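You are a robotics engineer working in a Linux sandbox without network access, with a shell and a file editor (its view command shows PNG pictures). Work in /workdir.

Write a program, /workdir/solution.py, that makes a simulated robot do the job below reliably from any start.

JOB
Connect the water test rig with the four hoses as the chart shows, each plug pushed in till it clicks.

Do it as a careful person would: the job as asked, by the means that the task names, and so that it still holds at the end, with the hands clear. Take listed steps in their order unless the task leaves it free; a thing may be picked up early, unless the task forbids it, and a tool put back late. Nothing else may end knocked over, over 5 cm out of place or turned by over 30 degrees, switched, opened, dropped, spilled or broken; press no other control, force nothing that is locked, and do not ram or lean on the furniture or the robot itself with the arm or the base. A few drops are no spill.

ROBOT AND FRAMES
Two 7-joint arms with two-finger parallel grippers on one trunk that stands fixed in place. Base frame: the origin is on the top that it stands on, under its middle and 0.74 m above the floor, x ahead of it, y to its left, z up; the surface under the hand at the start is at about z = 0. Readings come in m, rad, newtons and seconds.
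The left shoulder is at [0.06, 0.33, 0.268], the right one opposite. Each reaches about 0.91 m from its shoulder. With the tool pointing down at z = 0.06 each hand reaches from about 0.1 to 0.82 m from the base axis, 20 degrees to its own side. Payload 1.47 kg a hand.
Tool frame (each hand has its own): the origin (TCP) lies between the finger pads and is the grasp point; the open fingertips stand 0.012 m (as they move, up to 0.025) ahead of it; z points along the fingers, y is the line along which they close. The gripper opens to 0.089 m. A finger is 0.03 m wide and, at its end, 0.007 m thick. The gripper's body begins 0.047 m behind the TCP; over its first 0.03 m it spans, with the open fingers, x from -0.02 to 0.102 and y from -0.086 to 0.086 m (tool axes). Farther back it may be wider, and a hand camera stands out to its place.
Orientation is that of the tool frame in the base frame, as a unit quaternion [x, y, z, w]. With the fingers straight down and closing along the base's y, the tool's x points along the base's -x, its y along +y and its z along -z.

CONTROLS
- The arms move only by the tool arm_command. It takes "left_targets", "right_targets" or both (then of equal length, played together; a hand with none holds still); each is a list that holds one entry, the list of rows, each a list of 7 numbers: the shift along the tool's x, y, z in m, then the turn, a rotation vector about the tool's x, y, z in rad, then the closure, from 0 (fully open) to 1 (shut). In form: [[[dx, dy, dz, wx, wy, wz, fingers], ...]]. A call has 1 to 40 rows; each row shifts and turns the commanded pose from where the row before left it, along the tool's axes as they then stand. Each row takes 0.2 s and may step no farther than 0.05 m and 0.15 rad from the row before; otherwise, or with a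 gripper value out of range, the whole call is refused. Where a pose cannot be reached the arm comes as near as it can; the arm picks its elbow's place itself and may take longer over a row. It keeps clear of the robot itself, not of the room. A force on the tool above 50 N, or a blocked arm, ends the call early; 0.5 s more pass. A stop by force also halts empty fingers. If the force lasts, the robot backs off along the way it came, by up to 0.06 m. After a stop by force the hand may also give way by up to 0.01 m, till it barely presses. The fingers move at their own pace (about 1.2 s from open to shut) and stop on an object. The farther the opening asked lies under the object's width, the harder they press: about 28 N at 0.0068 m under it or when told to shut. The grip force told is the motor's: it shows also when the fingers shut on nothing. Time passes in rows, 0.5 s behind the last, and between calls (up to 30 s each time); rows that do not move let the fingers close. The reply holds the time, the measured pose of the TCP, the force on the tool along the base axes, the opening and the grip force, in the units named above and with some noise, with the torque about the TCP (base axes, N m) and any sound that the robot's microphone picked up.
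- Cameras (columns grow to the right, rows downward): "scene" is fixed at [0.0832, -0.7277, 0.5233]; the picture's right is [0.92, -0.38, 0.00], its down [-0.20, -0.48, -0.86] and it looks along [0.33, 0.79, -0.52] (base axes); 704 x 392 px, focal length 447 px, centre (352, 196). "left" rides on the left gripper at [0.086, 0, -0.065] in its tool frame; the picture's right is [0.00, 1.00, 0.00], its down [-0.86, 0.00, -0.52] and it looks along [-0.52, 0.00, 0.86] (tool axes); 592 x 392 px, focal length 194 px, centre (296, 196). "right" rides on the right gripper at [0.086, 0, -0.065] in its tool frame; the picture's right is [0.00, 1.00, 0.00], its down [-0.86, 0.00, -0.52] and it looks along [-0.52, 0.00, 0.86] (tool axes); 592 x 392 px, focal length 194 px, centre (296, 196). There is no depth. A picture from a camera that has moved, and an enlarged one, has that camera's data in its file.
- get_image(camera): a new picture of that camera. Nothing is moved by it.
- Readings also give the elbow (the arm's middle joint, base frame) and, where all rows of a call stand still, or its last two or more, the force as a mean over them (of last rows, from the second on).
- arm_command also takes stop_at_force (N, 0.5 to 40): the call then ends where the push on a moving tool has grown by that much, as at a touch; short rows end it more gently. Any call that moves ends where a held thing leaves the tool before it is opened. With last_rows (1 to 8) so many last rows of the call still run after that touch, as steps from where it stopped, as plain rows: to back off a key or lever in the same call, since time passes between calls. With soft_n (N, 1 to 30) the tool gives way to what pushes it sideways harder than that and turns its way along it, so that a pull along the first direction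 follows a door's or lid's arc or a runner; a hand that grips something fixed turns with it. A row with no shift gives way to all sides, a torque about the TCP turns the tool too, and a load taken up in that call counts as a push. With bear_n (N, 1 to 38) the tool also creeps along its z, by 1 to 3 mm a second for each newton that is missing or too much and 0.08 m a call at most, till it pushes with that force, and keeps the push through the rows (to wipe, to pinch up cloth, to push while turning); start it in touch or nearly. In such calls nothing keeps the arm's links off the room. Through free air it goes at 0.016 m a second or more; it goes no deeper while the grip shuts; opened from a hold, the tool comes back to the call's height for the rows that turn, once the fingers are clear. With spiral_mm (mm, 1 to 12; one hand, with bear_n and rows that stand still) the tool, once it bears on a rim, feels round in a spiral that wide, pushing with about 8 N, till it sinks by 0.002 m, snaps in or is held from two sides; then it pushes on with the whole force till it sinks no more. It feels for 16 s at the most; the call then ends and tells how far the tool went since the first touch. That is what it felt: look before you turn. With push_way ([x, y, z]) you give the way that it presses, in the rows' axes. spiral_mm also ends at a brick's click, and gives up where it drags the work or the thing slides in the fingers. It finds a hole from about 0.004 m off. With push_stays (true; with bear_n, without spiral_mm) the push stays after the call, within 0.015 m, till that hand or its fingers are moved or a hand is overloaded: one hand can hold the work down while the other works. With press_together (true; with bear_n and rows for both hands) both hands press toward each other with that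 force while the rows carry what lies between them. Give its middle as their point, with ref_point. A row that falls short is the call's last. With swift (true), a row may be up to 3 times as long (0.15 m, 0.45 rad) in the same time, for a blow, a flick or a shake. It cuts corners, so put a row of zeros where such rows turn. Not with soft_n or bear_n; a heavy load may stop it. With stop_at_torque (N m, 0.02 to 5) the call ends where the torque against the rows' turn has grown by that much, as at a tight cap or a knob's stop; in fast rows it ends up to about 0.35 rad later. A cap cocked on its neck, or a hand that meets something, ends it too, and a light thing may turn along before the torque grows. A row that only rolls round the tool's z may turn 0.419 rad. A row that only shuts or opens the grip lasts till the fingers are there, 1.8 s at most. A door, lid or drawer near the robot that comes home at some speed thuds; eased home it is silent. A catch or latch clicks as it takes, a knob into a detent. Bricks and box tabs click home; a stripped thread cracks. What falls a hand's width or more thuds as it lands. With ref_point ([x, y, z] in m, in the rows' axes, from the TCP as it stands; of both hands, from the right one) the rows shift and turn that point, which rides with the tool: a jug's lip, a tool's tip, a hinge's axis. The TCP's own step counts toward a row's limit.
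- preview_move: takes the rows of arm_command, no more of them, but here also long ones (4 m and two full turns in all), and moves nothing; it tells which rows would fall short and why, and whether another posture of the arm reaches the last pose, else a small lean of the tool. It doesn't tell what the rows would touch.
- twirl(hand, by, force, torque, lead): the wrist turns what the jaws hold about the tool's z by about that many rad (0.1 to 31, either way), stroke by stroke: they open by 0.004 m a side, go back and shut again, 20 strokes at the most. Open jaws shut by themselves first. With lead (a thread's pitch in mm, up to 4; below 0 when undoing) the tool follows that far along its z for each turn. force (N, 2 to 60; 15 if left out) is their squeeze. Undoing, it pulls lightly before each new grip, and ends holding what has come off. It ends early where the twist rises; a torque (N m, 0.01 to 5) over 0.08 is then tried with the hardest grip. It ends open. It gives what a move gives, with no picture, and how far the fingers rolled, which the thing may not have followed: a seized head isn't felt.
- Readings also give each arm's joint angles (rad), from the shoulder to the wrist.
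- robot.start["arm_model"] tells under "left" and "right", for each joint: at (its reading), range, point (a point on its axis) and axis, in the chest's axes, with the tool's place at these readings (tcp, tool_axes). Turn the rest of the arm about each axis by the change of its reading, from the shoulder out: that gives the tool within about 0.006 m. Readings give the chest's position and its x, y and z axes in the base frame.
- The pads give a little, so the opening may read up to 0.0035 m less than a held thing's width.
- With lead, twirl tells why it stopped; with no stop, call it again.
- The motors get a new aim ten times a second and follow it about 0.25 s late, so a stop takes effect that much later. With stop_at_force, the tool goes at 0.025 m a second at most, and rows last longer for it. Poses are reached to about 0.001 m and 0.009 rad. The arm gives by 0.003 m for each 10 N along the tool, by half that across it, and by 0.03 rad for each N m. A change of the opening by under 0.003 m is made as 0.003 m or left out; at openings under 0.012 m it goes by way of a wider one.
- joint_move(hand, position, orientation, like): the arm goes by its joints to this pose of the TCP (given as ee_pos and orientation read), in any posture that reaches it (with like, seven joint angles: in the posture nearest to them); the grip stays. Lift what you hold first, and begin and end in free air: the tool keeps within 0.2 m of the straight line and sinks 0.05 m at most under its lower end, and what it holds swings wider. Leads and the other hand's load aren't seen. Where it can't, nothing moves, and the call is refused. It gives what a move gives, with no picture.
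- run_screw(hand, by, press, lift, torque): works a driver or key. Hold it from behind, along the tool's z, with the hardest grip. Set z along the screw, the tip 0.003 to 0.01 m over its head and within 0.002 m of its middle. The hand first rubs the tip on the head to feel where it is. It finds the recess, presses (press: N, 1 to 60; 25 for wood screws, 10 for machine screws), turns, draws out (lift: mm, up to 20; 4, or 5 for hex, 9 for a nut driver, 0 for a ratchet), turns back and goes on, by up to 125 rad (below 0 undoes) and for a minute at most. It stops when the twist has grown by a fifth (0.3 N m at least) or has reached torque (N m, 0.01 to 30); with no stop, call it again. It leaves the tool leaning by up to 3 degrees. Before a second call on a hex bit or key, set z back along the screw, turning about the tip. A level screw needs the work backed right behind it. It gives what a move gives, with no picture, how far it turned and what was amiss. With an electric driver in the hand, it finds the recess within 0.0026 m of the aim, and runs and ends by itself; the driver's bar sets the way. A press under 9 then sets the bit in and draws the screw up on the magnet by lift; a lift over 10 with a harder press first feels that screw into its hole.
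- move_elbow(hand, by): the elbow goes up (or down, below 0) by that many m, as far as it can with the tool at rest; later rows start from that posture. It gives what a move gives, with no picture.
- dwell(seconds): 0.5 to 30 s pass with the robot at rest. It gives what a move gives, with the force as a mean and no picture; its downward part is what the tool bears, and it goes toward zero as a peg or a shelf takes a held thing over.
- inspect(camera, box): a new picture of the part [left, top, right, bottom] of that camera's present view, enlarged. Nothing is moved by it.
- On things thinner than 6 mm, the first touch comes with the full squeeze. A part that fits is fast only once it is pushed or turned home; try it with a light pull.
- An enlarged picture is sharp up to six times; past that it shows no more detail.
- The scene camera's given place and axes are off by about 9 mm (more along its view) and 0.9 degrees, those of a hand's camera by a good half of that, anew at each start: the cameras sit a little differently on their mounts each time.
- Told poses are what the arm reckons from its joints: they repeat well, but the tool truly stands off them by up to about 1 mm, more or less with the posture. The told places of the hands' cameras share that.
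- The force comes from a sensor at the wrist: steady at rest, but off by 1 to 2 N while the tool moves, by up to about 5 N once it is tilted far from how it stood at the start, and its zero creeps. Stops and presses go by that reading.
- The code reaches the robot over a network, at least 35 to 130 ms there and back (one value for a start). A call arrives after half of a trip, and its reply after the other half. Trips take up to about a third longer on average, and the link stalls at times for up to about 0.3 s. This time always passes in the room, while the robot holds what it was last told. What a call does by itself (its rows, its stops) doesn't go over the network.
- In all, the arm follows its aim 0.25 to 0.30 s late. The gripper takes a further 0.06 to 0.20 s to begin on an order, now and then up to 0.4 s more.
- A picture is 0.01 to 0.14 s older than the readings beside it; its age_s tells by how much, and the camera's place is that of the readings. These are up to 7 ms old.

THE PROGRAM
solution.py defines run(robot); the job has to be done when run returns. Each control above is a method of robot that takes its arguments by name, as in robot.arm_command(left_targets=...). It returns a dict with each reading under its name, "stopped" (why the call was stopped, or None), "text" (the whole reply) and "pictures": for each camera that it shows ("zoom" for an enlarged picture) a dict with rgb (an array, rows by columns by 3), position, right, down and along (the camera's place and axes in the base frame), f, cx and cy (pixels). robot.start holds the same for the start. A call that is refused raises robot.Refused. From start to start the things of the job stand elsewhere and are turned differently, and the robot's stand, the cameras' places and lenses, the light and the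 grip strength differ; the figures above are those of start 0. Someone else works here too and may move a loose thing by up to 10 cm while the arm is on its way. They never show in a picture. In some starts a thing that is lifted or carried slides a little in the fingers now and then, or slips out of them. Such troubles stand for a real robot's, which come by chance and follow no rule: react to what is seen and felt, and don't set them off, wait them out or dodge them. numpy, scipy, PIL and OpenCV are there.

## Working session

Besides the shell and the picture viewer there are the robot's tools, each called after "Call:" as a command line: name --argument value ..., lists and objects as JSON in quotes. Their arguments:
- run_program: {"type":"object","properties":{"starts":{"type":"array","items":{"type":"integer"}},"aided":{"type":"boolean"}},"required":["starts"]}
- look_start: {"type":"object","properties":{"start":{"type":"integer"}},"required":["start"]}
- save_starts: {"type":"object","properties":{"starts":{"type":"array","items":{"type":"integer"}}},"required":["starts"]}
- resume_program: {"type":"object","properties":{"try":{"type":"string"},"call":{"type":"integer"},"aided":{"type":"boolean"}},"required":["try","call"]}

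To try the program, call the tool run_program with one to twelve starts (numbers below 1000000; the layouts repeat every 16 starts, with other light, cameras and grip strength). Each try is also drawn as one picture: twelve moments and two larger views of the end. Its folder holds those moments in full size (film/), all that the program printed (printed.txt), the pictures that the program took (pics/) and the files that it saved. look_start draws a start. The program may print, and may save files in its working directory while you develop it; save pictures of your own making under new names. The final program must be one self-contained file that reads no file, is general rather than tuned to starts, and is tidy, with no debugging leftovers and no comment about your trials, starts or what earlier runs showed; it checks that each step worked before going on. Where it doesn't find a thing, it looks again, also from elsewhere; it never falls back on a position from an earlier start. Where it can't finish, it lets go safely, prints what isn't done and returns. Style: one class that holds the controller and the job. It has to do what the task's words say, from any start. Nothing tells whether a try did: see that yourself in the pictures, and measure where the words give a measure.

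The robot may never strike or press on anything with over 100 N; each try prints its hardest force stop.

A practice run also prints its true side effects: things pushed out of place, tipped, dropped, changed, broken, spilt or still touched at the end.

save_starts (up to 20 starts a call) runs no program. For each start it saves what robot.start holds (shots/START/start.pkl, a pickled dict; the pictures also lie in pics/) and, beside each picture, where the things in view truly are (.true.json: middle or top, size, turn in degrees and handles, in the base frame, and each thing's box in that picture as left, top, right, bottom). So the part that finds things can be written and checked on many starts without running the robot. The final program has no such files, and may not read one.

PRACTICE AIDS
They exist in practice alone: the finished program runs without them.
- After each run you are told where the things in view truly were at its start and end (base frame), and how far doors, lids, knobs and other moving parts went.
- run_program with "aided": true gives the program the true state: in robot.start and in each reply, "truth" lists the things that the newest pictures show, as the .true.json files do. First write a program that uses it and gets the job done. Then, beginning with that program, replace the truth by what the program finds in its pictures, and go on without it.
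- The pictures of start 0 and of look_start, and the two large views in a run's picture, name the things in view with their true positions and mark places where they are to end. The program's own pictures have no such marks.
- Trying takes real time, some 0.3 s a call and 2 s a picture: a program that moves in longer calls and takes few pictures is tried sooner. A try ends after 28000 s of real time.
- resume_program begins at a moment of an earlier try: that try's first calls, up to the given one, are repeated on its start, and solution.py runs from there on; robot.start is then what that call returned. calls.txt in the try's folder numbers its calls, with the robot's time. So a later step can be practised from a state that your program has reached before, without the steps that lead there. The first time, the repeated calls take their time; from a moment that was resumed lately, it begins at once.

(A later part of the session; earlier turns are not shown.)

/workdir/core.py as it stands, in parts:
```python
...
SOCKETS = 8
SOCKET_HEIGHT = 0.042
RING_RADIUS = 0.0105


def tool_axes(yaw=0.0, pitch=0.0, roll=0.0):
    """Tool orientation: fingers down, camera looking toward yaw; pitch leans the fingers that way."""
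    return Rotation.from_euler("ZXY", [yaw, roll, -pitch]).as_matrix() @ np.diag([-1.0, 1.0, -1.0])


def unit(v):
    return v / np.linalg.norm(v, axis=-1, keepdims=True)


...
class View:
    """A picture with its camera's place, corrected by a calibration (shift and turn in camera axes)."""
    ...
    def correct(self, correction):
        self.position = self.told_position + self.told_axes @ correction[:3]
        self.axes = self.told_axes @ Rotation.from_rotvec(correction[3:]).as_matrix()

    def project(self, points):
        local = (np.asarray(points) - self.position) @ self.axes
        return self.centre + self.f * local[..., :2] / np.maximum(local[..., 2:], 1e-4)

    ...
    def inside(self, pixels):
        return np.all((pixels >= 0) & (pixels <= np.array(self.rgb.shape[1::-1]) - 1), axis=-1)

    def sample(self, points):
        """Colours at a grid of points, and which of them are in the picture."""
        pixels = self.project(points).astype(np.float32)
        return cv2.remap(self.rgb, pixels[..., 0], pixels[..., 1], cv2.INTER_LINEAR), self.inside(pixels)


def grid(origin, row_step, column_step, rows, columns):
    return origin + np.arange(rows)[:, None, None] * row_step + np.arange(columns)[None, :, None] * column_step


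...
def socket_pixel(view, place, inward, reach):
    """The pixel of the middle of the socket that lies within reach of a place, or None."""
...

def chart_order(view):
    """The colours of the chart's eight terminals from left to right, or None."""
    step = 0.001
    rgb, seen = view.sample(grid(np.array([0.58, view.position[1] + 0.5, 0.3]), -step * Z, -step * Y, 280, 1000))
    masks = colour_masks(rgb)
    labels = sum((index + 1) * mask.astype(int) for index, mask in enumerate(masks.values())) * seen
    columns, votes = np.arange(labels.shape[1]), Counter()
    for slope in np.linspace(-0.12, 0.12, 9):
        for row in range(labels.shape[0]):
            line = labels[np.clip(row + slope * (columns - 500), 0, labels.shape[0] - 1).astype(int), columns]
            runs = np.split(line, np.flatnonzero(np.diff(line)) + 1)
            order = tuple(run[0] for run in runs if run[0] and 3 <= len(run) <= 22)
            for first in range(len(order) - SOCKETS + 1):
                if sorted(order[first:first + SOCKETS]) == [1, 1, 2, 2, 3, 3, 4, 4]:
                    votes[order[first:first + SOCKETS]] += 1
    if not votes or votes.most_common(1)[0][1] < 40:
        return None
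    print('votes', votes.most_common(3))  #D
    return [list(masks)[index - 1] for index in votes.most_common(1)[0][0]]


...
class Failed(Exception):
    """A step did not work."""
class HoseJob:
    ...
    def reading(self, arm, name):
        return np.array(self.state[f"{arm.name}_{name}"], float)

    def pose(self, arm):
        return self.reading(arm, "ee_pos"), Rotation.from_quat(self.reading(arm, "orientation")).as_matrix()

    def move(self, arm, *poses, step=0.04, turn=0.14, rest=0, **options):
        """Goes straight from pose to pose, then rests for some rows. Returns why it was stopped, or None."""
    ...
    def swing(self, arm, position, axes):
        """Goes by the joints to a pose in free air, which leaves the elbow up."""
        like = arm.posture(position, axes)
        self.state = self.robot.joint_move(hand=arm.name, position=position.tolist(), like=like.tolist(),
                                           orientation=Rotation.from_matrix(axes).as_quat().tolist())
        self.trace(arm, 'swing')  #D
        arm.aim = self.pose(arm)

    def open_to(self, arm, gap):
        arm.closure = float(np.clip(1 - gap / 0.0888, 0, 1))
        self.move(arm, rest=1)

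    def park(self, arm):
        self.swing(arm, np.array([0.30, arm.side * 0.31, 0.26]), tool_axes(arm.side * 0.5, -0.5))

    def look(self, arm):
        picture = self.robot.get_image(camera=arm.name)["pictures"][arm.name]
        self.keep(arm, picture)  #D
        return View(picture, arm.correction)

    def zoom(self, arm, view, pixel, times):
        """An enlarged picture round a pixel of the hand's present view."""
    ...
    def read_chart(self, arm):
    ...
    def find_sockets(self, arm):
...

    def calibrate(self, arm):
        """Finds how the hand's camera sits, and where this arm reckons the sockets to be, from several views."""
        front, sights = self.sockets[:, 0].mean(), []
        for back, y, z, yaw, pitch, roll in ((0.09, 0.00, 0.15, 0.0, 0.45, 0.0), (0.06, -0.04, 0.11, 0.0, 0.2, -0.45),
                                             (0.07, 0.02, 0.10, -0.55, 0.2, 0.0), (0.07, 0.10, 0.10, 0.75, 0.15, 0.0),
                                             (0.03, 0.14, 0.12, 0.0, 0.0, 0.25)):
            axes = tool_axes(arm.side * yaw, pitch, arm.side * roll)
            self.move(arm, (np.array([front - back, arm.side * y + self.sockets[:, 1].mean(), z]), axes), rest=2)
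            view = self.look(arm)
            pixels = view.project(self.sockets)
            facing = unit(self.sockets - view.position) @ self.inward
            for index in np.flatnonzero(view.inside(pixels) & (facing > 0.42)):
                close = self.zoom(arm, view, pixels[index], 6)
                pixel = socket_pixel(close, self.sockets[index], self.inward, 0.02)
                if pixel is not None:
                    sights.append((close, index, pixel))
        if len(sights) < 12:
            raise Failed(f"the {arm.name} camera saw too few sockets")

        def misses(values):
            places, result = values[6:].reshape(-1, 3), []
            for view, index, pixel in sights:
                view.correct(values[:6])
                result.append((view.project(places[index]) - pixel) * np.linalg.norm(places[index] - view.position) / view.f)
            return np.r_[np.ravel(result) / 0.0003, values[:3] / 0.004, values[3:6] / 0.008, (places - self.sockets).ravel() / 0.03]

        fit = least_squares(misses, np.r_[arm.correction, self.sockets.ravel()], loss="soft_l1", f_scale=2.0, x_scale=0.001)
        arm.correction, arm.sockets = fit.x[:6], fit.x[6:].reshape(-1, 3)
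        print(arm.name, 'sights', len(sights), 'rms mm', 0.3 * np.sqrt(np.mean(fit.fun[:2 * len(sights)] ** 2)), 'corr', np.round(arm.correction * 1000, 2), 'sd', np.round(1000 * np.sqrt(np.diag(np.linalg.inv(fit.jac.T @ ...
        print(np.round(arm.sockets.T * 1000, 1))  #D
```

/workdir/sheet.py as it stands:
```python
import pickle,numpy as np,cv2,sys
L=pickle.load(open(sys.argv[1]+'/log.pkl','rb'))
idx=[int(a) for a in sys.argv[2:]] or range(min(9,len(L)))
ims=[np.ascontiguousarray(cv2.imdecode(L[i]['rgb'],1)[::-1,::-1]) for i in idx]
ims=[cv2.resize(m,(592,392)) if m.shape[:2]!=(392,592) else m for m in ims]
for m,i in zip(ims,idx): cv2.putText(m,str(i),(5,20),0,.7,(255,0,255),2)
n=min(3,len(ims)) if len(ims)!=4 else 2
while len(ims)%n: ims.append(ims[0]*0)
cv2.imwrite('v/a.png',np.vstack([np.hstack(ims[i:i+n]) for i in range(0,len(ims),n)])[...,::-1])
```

View /workdir/v/a.png

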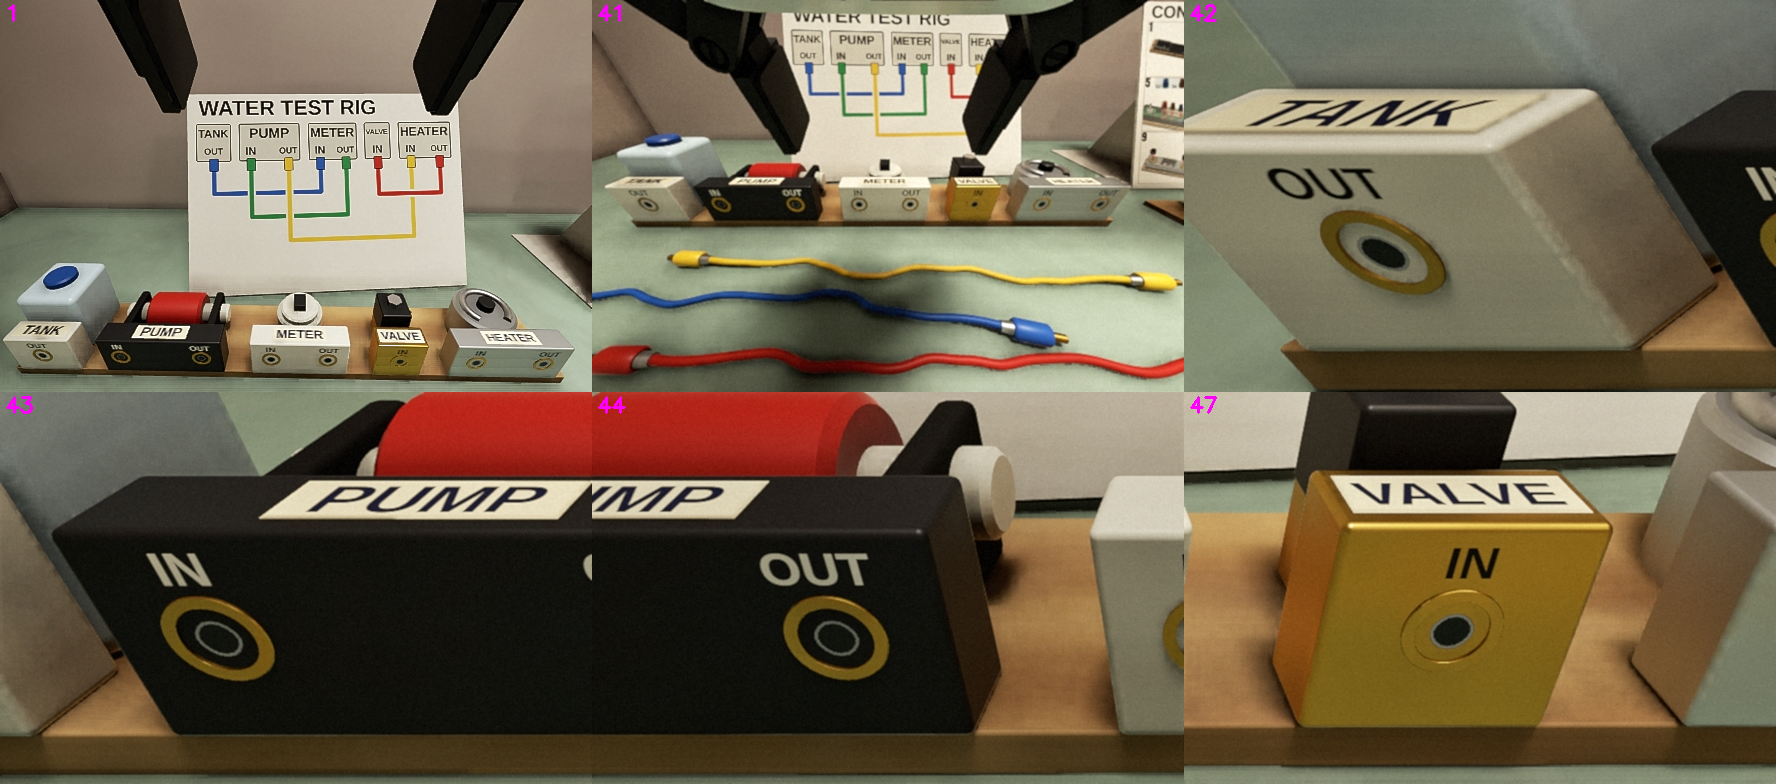

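```bash
cd /workdir && python3 - <<'EOF'
s=open('core.py').read()
s=s.replace("SOCKET_HEIGHT = 0.042","SOCKET_HEIGHT = 0.038")
open('core.py','w').write(s)
EOF
cat > tail.py <<'EOF'

def restore(job,path):
    import pickle
    d=pickle.load(open(path,'rb'))
    job.chart,job.sockets,job.inward=d['chart'],d['sockets'],d['inward']
    for n,a in job.arms.items(): a.correction,a.sockets=d['arms'][n]; a.closure=1-job.reading(a,'finger_gap')/0.0888 if job.reading(a,'gripper_force')<5 else 1.0; a.closure=float(np.clip(a.closure,0,1))
def run(robot):
    import pickle,sys,traceback
    np.set_printoptions(precision=4,suppress=True,linewidth=170)
    if 'arm_model' not in robot.start:
        robot.start['arm_model']=pickle.load(open('/workdir/shots/0/start.pkl','rb'))['arm_model']
    job=HoseJob(robot)
    out=sys.stdout; sys.stdout=open('trace.txt','w')
    try:
        test(job,robot)
    finally:
        sys.stdout.close(); sys.stdout=out
        pickle.dump(job.log,open('log.pkl','wb'))
        pickle.dump(dict(chart=job.chart,sockets=job.sockets,inward=job.inward,arms={n:(a.correction,a.sockets) for n,a in job.arms.items()}),open('job.pkl','wb'))
EOF
cat > t1.py <<'EOF'
def test(job,robot):
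    restore(job,'/workdir/runs/006_start0/job.pkl')
    L,R=job.arms['left'],job.arms['right']
    A=tool_axes(np.pi/2)
    job.swing(L,np.array([0.32,0.40,0.1]),A)
    for gap in (0.015,0.03,0.045):
        job.open_to(L,gap)
        job.move(L,(np.array([0.32,0.42,0.032]),A),rest=1)
        job.move(L,(np.array([0.32,0.42,0.015]),A),step=0.001,stop_at_force=4)
        job.move(L,rest=3)
        job.look(L)
        job.move(L,(np.array([0.32,0.42,0.04]),A))
    job.move(L,(np.array([0.32,0.42,0.1]),A),(np.array([0.32,0.36,0.07]),tool_axes(np.pi/2,-0.3)),rest=2)
    v=job.look(L); job.zoom(L,v,v.project([0.279,0.334,0.0075]),5)
    job.open_to(L,0.028)
    job.move(L,(np.array([0.28,0.2,0.12]),A))
    job.swing(L,np.array([0.28,0.1,0.13]),tool_axes(np.pi/2))
    job.swing(R,np.array([0.28,-0.17,0.17]),tool_axes(0.3,0.3,0.5))
    job.move(R,rest=2)
    v=job.look(R); job.zoom(R,v,v.project([0.28,0.1,0.17]),2)
    job.swing(L,np.array([0.28,0.1,0.13]),tool_axes(0))
    job.move(L,rest=2)
    v=job.look(R); job.zoom(R,v,v.project([0.26,0.1,0.16]),2)
EOF
cat core.py t1.py tail.py > solution.py
```

```text
(no output)
```

Call:
resume_program --try "006_start0" --call 93 --aided true

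```text
start 0: the program ran to its end; ended at 92 s after 33 calls; force stops 0; side effects: none; picture: runs/007_start0/film.png
truly, at the start (base frame, m): blue hose middle [0.28, 0.11, 0.004]; blue hose plug middle [0.279, 0.334, 0.008], turned -175.0 degrees; blue hose plug middle [0.255, -0.113, 0.008], turned -9.0 degrees; green hose middle [0.174, -0.066, 0.004]; green hose plug middle [0.174, 0.158, 0.008], turned -179.0 degrees; green hose plug middle [0.173, -0.291, 0.008], turned 179.0 degrees; yellow hose middle [0.31, -0.027, 0.004]; yellow hose plug middle [0.323, 0.197, 0.008], turned 180.0 degrees; yellow hose plug middle [0.295, -0.251, 0.008], turned 10.0 degrees; red hose middle [0.239, -0.05, 0.004]; red hose plug middle [0.241, 0.175, 0.008], turned -8.0 degrees; red hose plug middle [0.238, -0.275, 0.008], turned 13.0 degrees; hose chart middle [0.6, -0.044, 0.133], turned -85.0 degrees
truly, at the end (base frame, m): blue hose middle [0.28, 0.11, 0.004]; blue hose plug middle [0.279, 0.334, 0.008], turned -175.0 degrees; blue hose plug middle [0.255, -0.113, 0.008], turned -9.0 degrees; green hose middle [0.174, -0.066, 0.004]; green hose plug middle [0.174, 0.158, 0.008], turned -179.0 degrees; green hose plug middle [0.173, -0.291, 0.008], turned 179.0 degrees; yellow hose middle [0.31, -0.027, 0.004]; yellow hose plug middle [0.323, 0.197, 0.008], turned 180.0 degrees; yellow hose plug middle [0.295, -0.251, 0.008], turned 10.0 degrees; red hose middle [0.239, -0.05, 0.004]; red hose plug middle [0.241, 0.175, 0.008], turned -8.0 degrees; red hose plug middle [0.238, -0.275, 0.008], turned 13.0 degrees; blue button middle [0.243, -0.37, 0.019], turned -90.0 degrees; display module middle [0.307, -0.397, 0.015], turned -90.0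 degrees; panel key rack middle [0.271, -0.415, 0.004], turned -90.0 degrees; hose chart middle [0.6, -0.044, 0.133], turned -85.0 degrees
```

```bash
cd /workdir && cut -c1-330 runs/007_start0/trace.txt; python3 sheet.py runs/007_start0 0 3 4 5 6 8
```

```text
    55.9 l swing [0.3206, 0.3993, 0.0998] F [-0.1, 0.3, 0.0] gap 0.0888 0.1 J [0.003, 2.906, 0.007, 0.726, -1.836] Ey 0.306 
    58.5 l move 1 {} [0.3195, 0.3997, 0.0997] F [-0.1, 0.2, -0.3] gap 0.0149 0.0 J [0.002, 2.909, 0.005, 0.728, -1.838] Ey 0.306 
    59.7 l move 3 {} [0.3188, 0.4211, 0.0322] F [-0.2, 0.5, 0.0] gap 0.0149 0.0 J [-0.047, 2.937, -0.03, 0.4, -1.887] Ey 0.3308 
    62.5 l move 18 {'stop_at_force': 4} [0.3196, 0.4209, 0.0252] F [-0.4, 0.3, 0.7] gap 0.0149 0.2 J [-0.049, 2.936, -0.028, 0.365, -1.887] Ey 0.3341 ["stopped in row 11 (left hand): the force on the tool changed by as much as was asked; the commanded pose now lies on the row's line, as far along as the tool got"]
    63.7 l move 3 {} [0.3197, 0.4209, 0.0253] F [-0.5, 0.3, 0.5] gap 0.0149 0.1 J [-0.049, 2.936, -0.028, 0.363, -1.887] Ey 0.3341 
    pic 0 test 194.2
    64.6 l move 1 {} [0.3193, 0.4195, 0.0399] F [-0.3, 0.3, -0.1] gap 0.0149 0.1 J [-0.045, 2.946, -0.035, 0.419, -1.878] Ey 0.327 
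    65.8 l move 1 {} [0.3192, 0.4198, 0.0399] F [-0.4, 0.3, -0.2] gap 0.0297 0.0 J [-0.045, 2.946, -0.033, 0.421, -1.878] Ey 0.327 
    66.8 l move 2 {} [0.3195, 0.4198, 0.0322] F [0.0, 0.3, 0.1] gap 0.0297 0.1 J [-0.047, 2.948, -0.033, 0.38, -1.878] Ey 0.3309 
    69.3 l move 18 {'stop_at_force': 4} [0.3197, 0.42, 0.0251] F [-0.1, 0.4, 0.4] gap 0.0297 0.1 J [-0.049, 2.948, -0.031, 0.346, -1.88] Ey 0.3339 ["stopped in row 10 (left hand): the force on the tool changed by as much as was asked; the commanded pose now lies on the row's line, as far along as the tool got"]
    70.5 l move 3 {} [0.3197, 0.42, 0.0251] F [-0.2, 0.5, 0.4] gap 0.0297 0.1 J [-0.049, 2.948, -0.033, 0.346, -1.88] Ey 0.3339 
    pic 1 test 194.2
    71.4 l move 1 {} [0.3201, 0.4203, 0.0396] F [-0.2, 0.0, -0.1] gap 0.0297 0.0 J [-0.051, 2.934, -0.033, 0.435, -1.88] Ey 0.3289 
    72.6 l move 1 {} [0.3199, 0.4203, 0.0394] F [-0.2, 0.2, -0.3] gap 0.0448 0.0 J [-0.051, 2.934, -0.033, 0.435, -1.881] Ey 0.3289 
    73.6 l move 2 {} [0.3197, 0.4201, 0.032] F [-0.1, 0.2, 0.0] gap 0.0448 0.2 J [-0.052, 2.936, -0.031, 0.398, -1.881] Ey 0.3321 
    76.5 l move 18 {'stop_at_force': 4} [0.3201, 0.4203, 0.0234] F [-0.4, 0.4, 0.2] gap 0.0448 0.1 J [-0.056, 2.936, -0.03, 0.354, -1.883] Ey 0.3349 ["stopped in row 12 (left hand): the force on the tool changed by as much as was asked; the commanded pose now lies on the row's line, as far along as the tool got"]
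    77.7 l move 3 {} [0.3203, 0.4203, 0.0234] F [-0.3, 0.1, 0.2] gap 0.0448 0.0 J [-0.056, 2.936, -0.03, 0.354, -1.883] Ey 0.3349 
    pic 2 test 194.2
    78.6 l move 1 {} [0.3201, 0.4201, 0.0404] F [-0.2, 0.3, -0.1] gap 0.0448 0.0 J [-0.054, 2.936, -0.035, 0.436, -1.878] Ey 0.328 
    80.6 l move 7 {} [0.3198, 0.3603, 0.0702] F [0.1, 0.3, 0.2] gap 0.0448 0.0 J [-0.237, 2.896, 0.319, 0.696, -2.124] Ey 0.3391 
    pic 3 test 194.2
    pic 4 test 963.6
    82.4 l move 1 {} [0.32, 0.3604, 0.0703] F [0.1, 0.1, 0.0] gap 0.0275 0.1 J [-0.239, 2.899, 0.323, 0.693, -2.128] Ey 0.3391 
    84.1 l move 5 {} [0.2787, 0.1995, 0.1201] F [-0.2, 0.4, 0.2] gap 0.0275 0.1 J [0.414, 2.911, 0.328, 0.883, -1.283] Ey 0.333 
    85.6 l swing [0.2807, 0.0993, 0.1296] F [-0.4, 0.4, -0.1] gap 0.0275 0.0 J [0.014, 2.712, 0.003, 0.798, -0.764] Ey 0.37 
    87.5 r swing [0.2796, -0.1702, 0.1706] F [-1.8, -1.3, 0.3] gap 0.0888 0.0 J [-0.433, 3.126, 0.099, 0.712, -3.058] Ey -0.4921 
    88.5 r move 2 {} [0.2801, -0.1701, 0.1697] F [-1.7, -1.3, 0.2] gap 0.0888 0.0 J [-0.435, 3.128, 0.101, 0.707, -3.06] Ey -0.4919 
    pic 5 test 194.2
    pic 6 test 388.4
    91.2 l swing [0.28, 0.0996, 0.1303] F [-0.5, 0.4, -0.1] gap 0.0275 0.1 J [-0.017, 2.712, -0.005, 0.801, -2.328] Ey 0.372 
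    92.2 l move 2 {} [0.2801, 0.0997, 0.1303] F [-0.4, 0.2, 0.0] gap 0.0275 0.1 J [-0.017, 2.712, -0.005, 0.801, -2.327] Ey 0.372 
    pic 7 test 194.2
    pic 8 test 388.4
```

View /workdir/v/a.png

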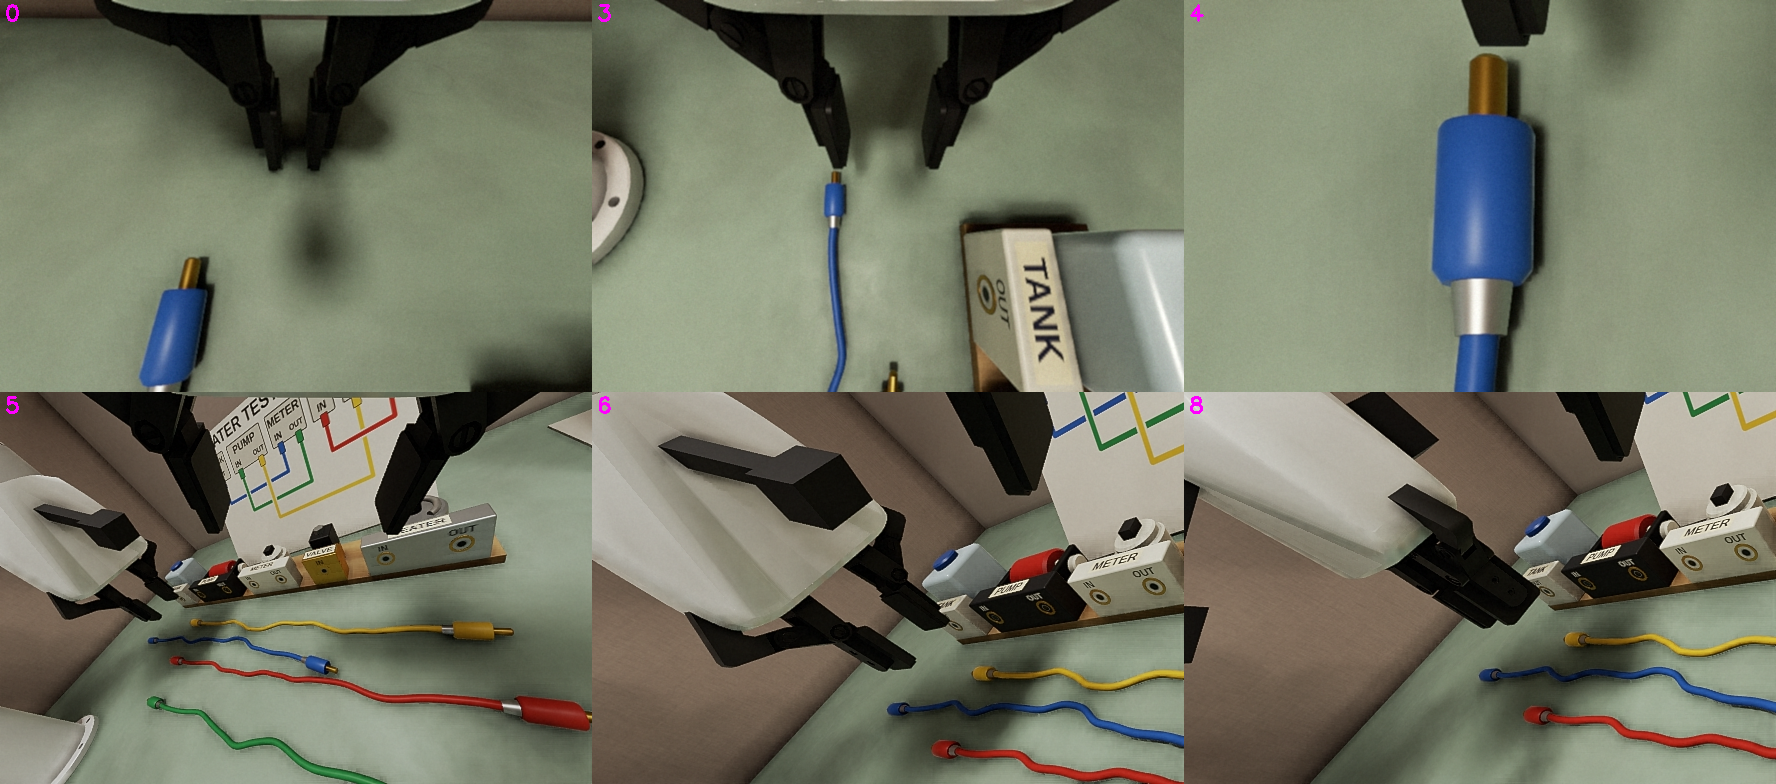

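```bash
cd /workdir && cat > dev.py <<'EOF'
import pickle, numpy as np, cv2
from core import *
np.set_printoptions(precision=4,suppress=True,linewidth=170)
def load(run): return pickle.load(open(f'runs/{run}/log.pkl','rb'))
def V(l,corr=None):
    return View(dict(l,rgb=cv2.imdecode(l['rgb'],1)), l['corr'] if corr is None else corr)
def show(ims,n=3,name='v/a.png'):
    ims=list(ims)
    H=max(m.shape[0] for m in ims); W=max(m.shape[1] for m in ims)
    ims=[np.pad(m,((0,H-m.shape[0]),(0,W-m.shape[1]),(0,0))) for m in ims]
    n=min(n,len(ims))
    while len(ims)%n: ims.append(ims[0]*0)
    cv2.imwrite(name,np.vstack([np.hstack(ims[i:i+n]) for i in range(0,len(ims),n)])[...,::-1])
EOF
python3 -c "
from dev import *
L=load('007_start0'); v=V(L[4]); print(v.position)
im,_=v.sample(grid(np.array([0.279+0.015,0.334-0.035,0.0075]),-5e-5*X,5e-5*Y,600,1400))
im=im.copy()
for i in range(0,1400,20): cv2.line(im,(i,0),(i,30 if i%100 else 600),(255,255,255),1)
for i in range(0,600,20): cv2.line(im,(0,i),(30 if i%100 else 1400,i),(255,255,255),1)
show([im])
"
cat > t1.py <<'EOF'
def test(job,robot):
    restore(job,'/workdir/runs/006_start0/job.pkl')
    L,R=job.arms['left'],job.arms['right']
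    def truth():
        for t in robot.get_image(camera='left')['truth']:
            if t['name']=='yellow hose plug': print(t)
    A=tool_axes(np.pi/2)
    job.swing(L,np.array([0.323,0.19,0.09]),A)
    job.open_to(L,0.03)
    v=job.look(L); job.zoom(L,v,v.project([0.323,0.197,0.0075]),4)
    job.move(L,(np.array([0.323,0.191,0.04]),A),rest=1)
    job.move(L,(np.array([0.323,0.191,0.0262]),A),step=0.004,rest=1)
    job.open_to(L,0)
    v=job.look(L); job.zoom(L,v,v.project([0.323,0.197,0.0075]),4)
    job.move(L,(np.array([0.31,0.19,0.07]),A),(np.array([0.32,0.1008,0.0567]),tool_axes(0)),step=0.02,rest=2)
    p=job.pose(L)[0]+[0.006,0,-0.0187]
    v=job.look(L); job.zoom(L,v,v.project(p),4); truth()
    job.move(L,(np.array([0.342,0.1008,0.0567]),tool_axes(0)),step=0.02,rest=2)
    p=job.pose(L)[0]+[0.006,0,-0.0187]
    v=job.look(L); job.zoom(L,v,v.project(p),4); truth()
    job.move(L,(np.array([0.362,0.1008,0.0567]),tool_axes(0)),step=0.001,stop_at_force=5)
    job.move(L,rest=3); truth()
    job.move(L,(np.array([0.365,0.1008,0.0567]),tool_axes(0)),step=0.001,stop_at_force=25)
    job.move(L,rest=3); truth()
    p=job.pose(L)[0]+[0.006,0,-0.0187]
    v=job.look(L); job.zoom(L,v,v.project(p),4)
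    job.look(R)
EOF
cat core.py t1.py tail.py > solution.py
```

```text
[0.3212 0.2981 0.1564]
```

View /workdir/v/a.png

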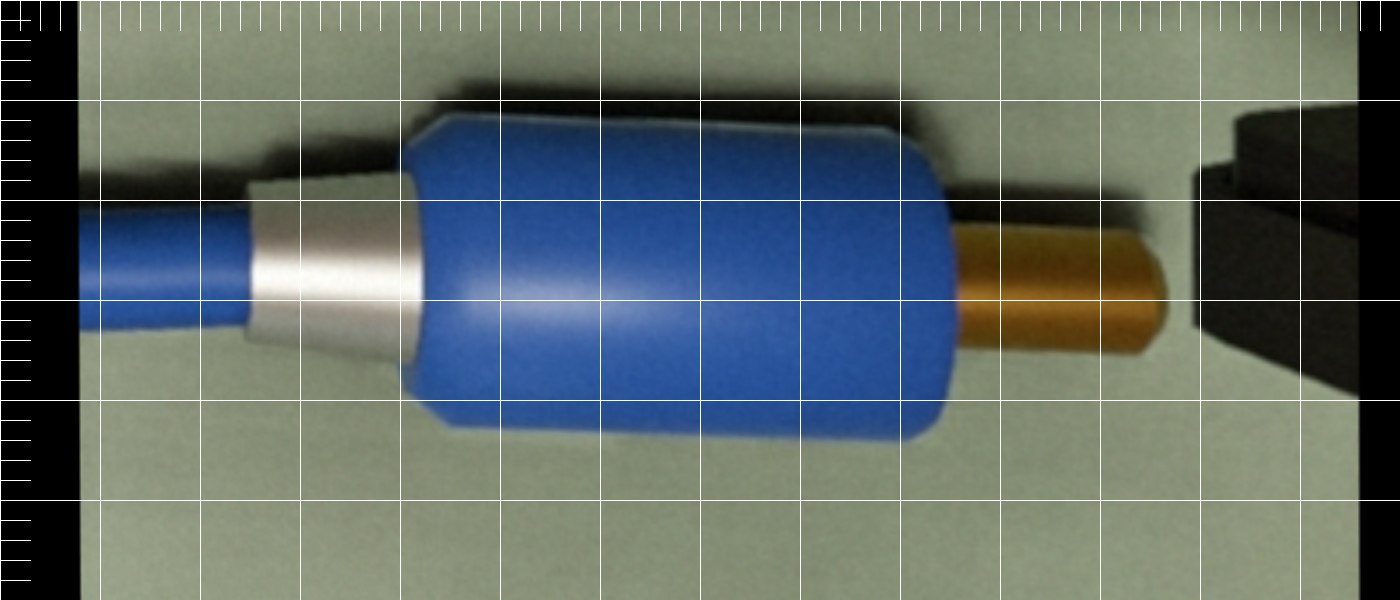

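Call:
resume_program --try "006_start0" --call 93 --aided true

```text
start 0: the program ran to its end; ended at 77 s after 26 calls; force stops 0; side effects: hr yellow hose a is still touched; picture: runs/008_start0/film.png
truly, at the start (base frame, m): blue hose middle [0.28, 0.11, 0.004]; blue hose plug middle [0.279, 0.334, 0.008], turned -175.0 degrees; blue hose plug middle [0.255, -0.113, 0.008], turned -9.0 degrees; green hose middle [0.174, -0.066, 0.004]; green hose plug middle [0.174, 0.158, 0.008], turned -179.0 degrees; green hose plug middle [0.173, -0.291, 0.008], turned 179.0 degrees; yellow hose middle [0.31, -0.027, 0.004]; yellow hose plug middle [0.323, 0.197, 0.008], turned 180.0 degrees; yellow hose plug middle [0.295, -0.251, 0.008], turned 10.0 degrees; red hose middle [0.239, -0.05, 0.004]; red hose plug middle [0.241, 0.175, 0.008], turned -8.0 degrees; red hose plug middle [0.238, -0.275, 0.008], turned 13.0 degrees; hose chart middle [0.6, -0.044, 0.133], turned -85.0 degrees
truly, at the end (base frame, m): blue hose middle [0.279, 0.11, 0.004]; blue hose plug middle [0.279, 0.334, 0.008], turned -173.0 degrees; blue hose plug middle [0.251, -0.113, 0.008], turned 160.0 degrees; green hose middle [0.174, -0.066, 0.004]; green hose plug middle [0.174, 0.158, 0.008], turned -179.0 degrees; green hose plug middle [0.173, -0.291, 0.008], turned 179.0 degrees; yellow hose middle [0.276, -0.055, 0.016]; yellow hose plug middle [0.366, 0.102, 0.038], turned 92.0 degrees; yellow hose plug middle [0.302, -0.27, 0.008], turned -164.0 degrees; red hose middle [0.239, -0.05, 0.004]; red hose plug middle [0.241, 0.175, 0.008], turned -11.0 degrees; red hose plug middle [0.238, -0.275, 0.008], turned 16.0 degrees; blue button middle [0.243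, -0.37, 0.019], turned -90.0 degrees; display module middle [0.307, -0.397, 0.015], turned -90.0 degrees; red button middle [0.243, -0.415, 0.019], turned -90.0 degrees; hose chart middle [0.6, -0.044, 0.133], turned -85.0 degrees
```

```bash
cd /workdir && sed -e "s/'size.*'yaw/'yaw/" -e "s/J \[[^]]*\]//" runs/008_start0/trace.txt | cut -c1-330 ; python3 sheet.py runs/008_start0 1 3 4 5 7 9
```

```text
    55.7 l swing [0.323, 0.19, 0.0899] F [-0.1, 0.4, -0.2] gap 0.0888 0.1  Ey 0.352 
    57.3 l move 1 {} [0.3232, 0.19, 0.09] F [0.0, 0.3, 0.1] gap 0.0297 0.1  Ey 0.352 
    pic 0 test 194.2
    pic 1 test 776.8
    58.7 l move 3 {} [0.3224, 0.191, 0.04] F [-0.1, 0.4, 0.0] gap 0.0297 0.0  Ey 0.3259 
    60.3 l move 5 {} [0.3224, 0.1911, 0.0262] F [-0.1, 0.2, 0.0] gap 0.0297 0.0  Ey 0.318 
    61.7 l move 1 {} [0.3224, 0.1911, 0.0262] F [0.0, 0.5, 0.1] gap 0.0151 27.6  Ey 0.318 
    pic 2 test 194.2
    pic 3 test 776.8
    66.0 l move 17 {} [0.3198, 0.1012, 0.0566] F [0.1, 0.3, -0.5] gap 0.0151 27.7  Ey 0.308 
    pic 4 test 194.2
    pic 5 test 776.8
{'name': 'yellow hose plug', 'centre': [0.326, 0.101, 0.038], 'yaw': 85.0, 'tilt': 90, 'foot_top_z': [0.03, 0.046]}
{'name': 'yellow hose plug', 'centre': [0.303, -0.274, 0.008], 'yaw': -169.0, 'tilt': 90, 'foot_top_z': [-0.002, 0.017]}
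    67.6 l move 4 {} [0.3417, 0.1009, 0.0575] F [0.0, 0.1, -0.5] gap 0.0151 27.7  Ey 0.2997 
    pic 6 test 194.2
    pic 7 test 776.8
{'name': 'yellow hose plug', 'centre': [0.347, 0.101, 0.039], 'yaw': 86.0, 'tilt': 90, 'foot_top_z': [0.031, 0.046]}
{'name': 'yellow hose plug', 'centre': [0.303, -0.273, 0.008], 'yaw': -166.0, 'tilt': 90, 'foot_top_z': [-0.002, 0.017]}
    70.4 l move 20 {'stop_at_force': 5} [0.3487, 0.1016, 0.0568] F [-1.2, 2.8, 0.3] gap 0.0149 27.5  Ey 0.297 ["stopped in row 10 (left hand): the force on the tool changed by as much as was asked; the commanded pose now lies on the row's line, as far along as the tool got"]
    71.6 l move 3 {} [0.3487, 0.1016, 0.0568] F [-1.2, 2.8, 0.6] gap 0.0149 28.1  Ey 0.297 
{'name': 'yellow hose plug', 'centre': [0.355, 0.102, 0.038], 'yaw': 92.0, 'tilt': 90, 'foot_top_z': [0.03, 0.046]}
{'name': 'yellow hose plug', 'centre': [0.303, -0.272, 0.008], 'yaw': -165.0, 'tilt': 90, 'foot_top_z': [-0.002, 0.017]}
    75.7 l move 17 {'stop_at_force': 25} [0.3597, 0.1017, 0.0567] F [-13.6, 2.3, 6.3] gap 0.0149 27.9  Ey 0.292 ['heard: snap']
    76.9 l move 3 {} [0.3597, 0.1017, 0.0567] F [-13.8, 2.4, 6.3] gap 0.0149 27.9  Ey 0.292 
{'name': 'yellow hose plug', 'centre': [0.366, 0.102, 0.038], 'yaw': 92.0, 'tilt': 90, 'foot_top_z': [0.03, 0.046]}
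{'name': 'yellow hose plug', 'centre': [0.302, -0.27, 0.008], 'yaw': -164.0, 'tilt': 90, 'foot_top_z': [-0.002, 0.017]}
    pic 8 test 194.2
    pic 9 test 776.8
    pic 10 test 194.2
```

View /workdir/v/a.png

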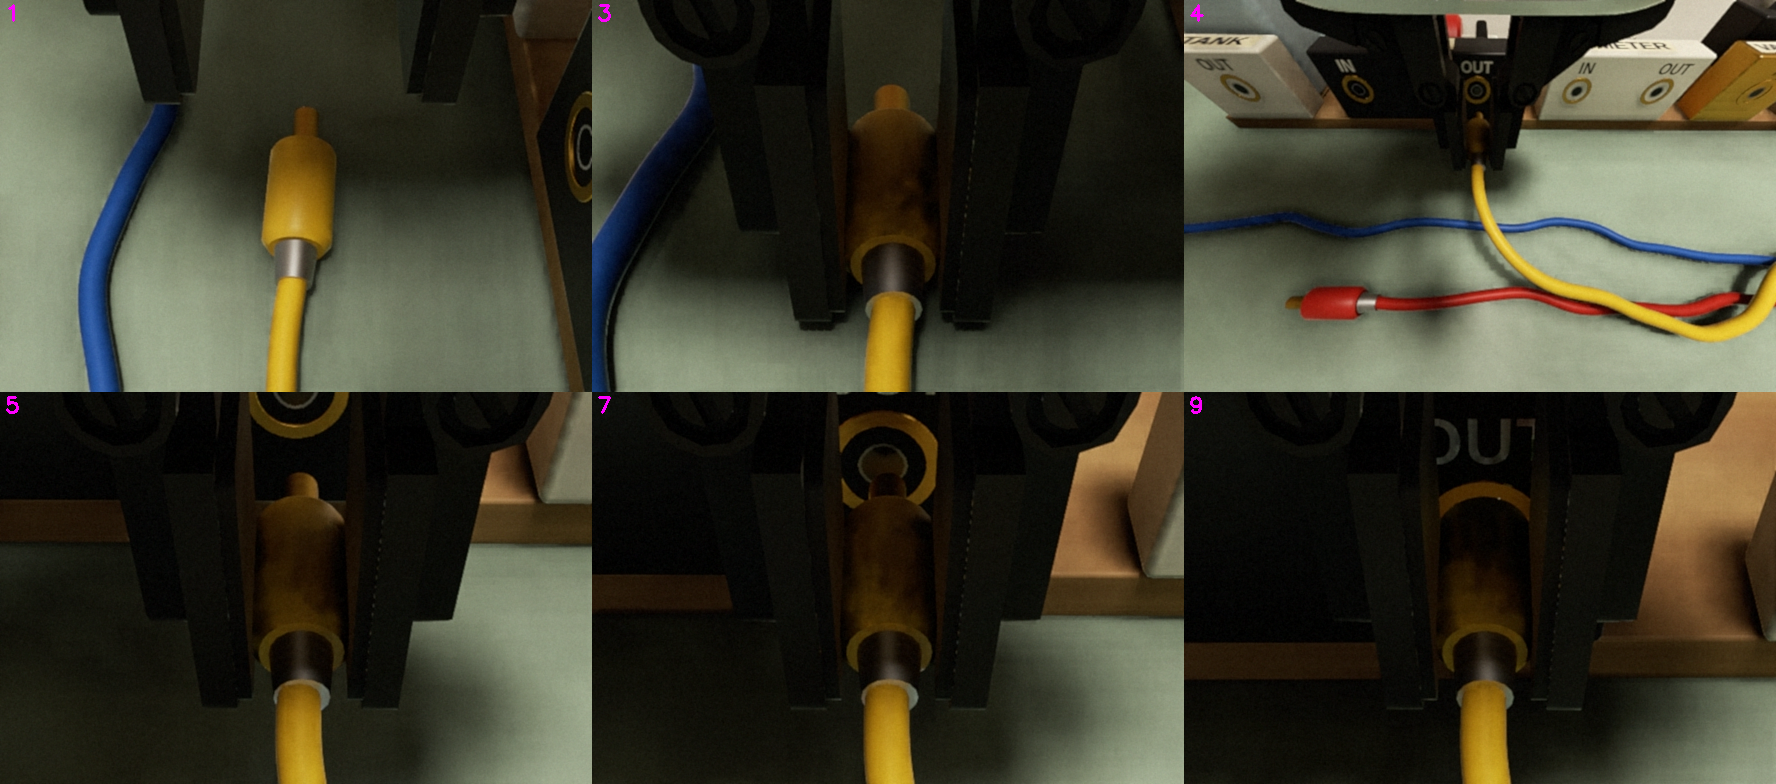

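```bash
cd /workdir && python3 - <<'EOF'
s=open('core.py').read()
i=s.index("    def calibrate(self, arm):")
s=s[:i]+'''    def calibrate(self, arm):
        """Finds how the hand's camera sits, and where this arm reckons the sockets to be, from several views."""
        front, middle = self.sockets[:, 0].mean(), np.clip(self.sockets[:, 1].mean(), -0.05, 0.05)
        arm.sockets, sights = self.sockets, []
        for number, (back, y, z, yaw, pitch, roll) in enumerate(CALIBRATION_POSES):
            pose = np.array([front - back, middle + arm.side * y, z]), tool_axes(arm.side * yaw, pitch, arm.side * roll)
            if number == 0:
                self.swing(arm, pose[0] + 0.04 * Z, pose[1])
            self.move(arm, pose, rest=2)
            view = self.look(arm)
            pixels = view.project(arm.sockets)
            facing = unit(arm.sockets - view.position) @ self.inward
            for index in np.flatnonzero(view.inside(pixels) & (facing > 0.42)):
                close = self.zoom(arm, view, pixels[index], 5)
                pixel = socket_pixel(close, arm.sockets[index], self.inward, 0.028 if number < 2 else 0.012)
                if pixel is not None:
                    sights.append((close, index, pixel))
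            arm.correction, arm.sockets, miss = fit_camera(sights, arm.correction, arm.sockets)
        if len(sights) < 12 or miss > 0.0006:
            raise Failed(f"the {arm.name} camera could not be calibrated")
        self.sockets = arm.sockets
        self.inward = unit(np.cross(self.sockets[0] - self.sockets[-1], Z))
        print(arm.name, 'sights', len(sights), 'miss mm %.2f' % (miss * 1000), 'corr', np.round(arm.correction * 1000, 1), np.bincount([s[1] for s in sights]), np.round(arm.sockets[[0, -1]][:, [0, 2]].T.ravel() * 1000, 1), np.round(arm.sockets[:, 1] * 1000, 1))  #D

    def cover(self, arm, corners, times):
        """Enlarged pictures that together show the area between some points."""
        view = self.look(arm)
        whole = np.array(view.rgb.shape[1::-1])
        pixels = np.clip(view.project(corners), 0, whole)
        low, high = pixels.min(0), pixels.max(0)
        counts = np.maximum(np.ceil((high - low) * times / whole * 1.02), 1).astype(int)
        return [view] + [self.zoom(arm, view, low + (high - low) * (np.array(tile) + 0.5) / counts, times)
                         for tile in np.ndindex(*counts)]
'''
s=s.replace('''def chart_order(view):''','''def fit_camera(sights, correction, sockets):
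    """Fits a camera's correction and a straight row of sockets to sightings. Also gives the typical miss."""
    def row(values):
        along = values[10:] - sockets[:, 1].mean()
        return np.c_[values[6] + values[7] * along, values[10:], values[8] + values[9] * along]

    def misses(values):
        places, result = row(values), []
        for view, index, pixel in sights:
            view.correct(values[:6])
            result.append((view.project(places[index]) - pixel) * np.linalg.norm(places[index] - view.position) / view.f)
        return np.r_[np.ravel(result) / 0.0002, values[:3] / 0.004, values[3:6] / 0.008,
                     (places - sockets)[:, :2].ravel() / 0.03, (places[:, 2] - SOCKET_HEIGHT) / 0.002]

    first = np.r_[correction, sockets[:, 0].mean(), 0.0, SOCKET_HEIGHT, 0.0, sockets[:, 1]]
    fit = least_squares(misses, first, loss="soft_l1", f_scale=2.0, x_scale=0.001)
    return fit.x[:6], row(fit.x), 0.0002 * np.median(np.abs(fit.fun[:max(2 * len(sights), 1)]))


def chart_order(view):''')
s=s.replace('''RING_RADIUS = 0.0105
''','''RING_RADIUS = 0.0105
# Distance from the rig, way to the arm's own side, height, yaw, pitch and roll.
CALIBRATION_POSES = ((0.09, 0.00, 0.15, 0.0, 0.45, 0.0), (0.07, -0.03, 0.10, -0.5, 0.15, 0.0),
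                     (0.06, 0.03, 0.12, 0.1, 0.1, 0.45), (0.07, 0.11, 0.10, 0.7, 0.15, 0.0),
                     (0.04, 0.15, 0.11, 0.05, 0.0, -0.1))
''')
s=s.replace("    print('votes', votes.most_common(3))  #D\n","    print('votes', [v for k, v in votes.most_common(3)])  #D\n")
open('core.py','w').write(s)
EOF
cat > t1.py <<'EOF'
def test(job,robot):
    L,R=job.arms['left'],job.arms['right']
    job.park(L); job.park(R)
    job.read_chart(R); print(job.chart)
    job.find_sockets(R)
    job.calibrate(R)
    job.move(R,(R.aim[0]+[-0.02,0,0.08],R.aim[1]))
    job.park(R)
    job.calibrate(L)
    job.move(L,(L.aim[0]+[-0.02,0,0.08],L.aim[1]))
    job.park(L)
    job.move(L,rest=1)
    for a in (L,R):
        job.cover(a,np.array([[x,a.side*y,0] for x in (0.07,0.37) for y in (-0.03,0.43)]),2.5)
EOF
cat core.py t1.py tail.py > solution.py
```

```text
(no output)
```

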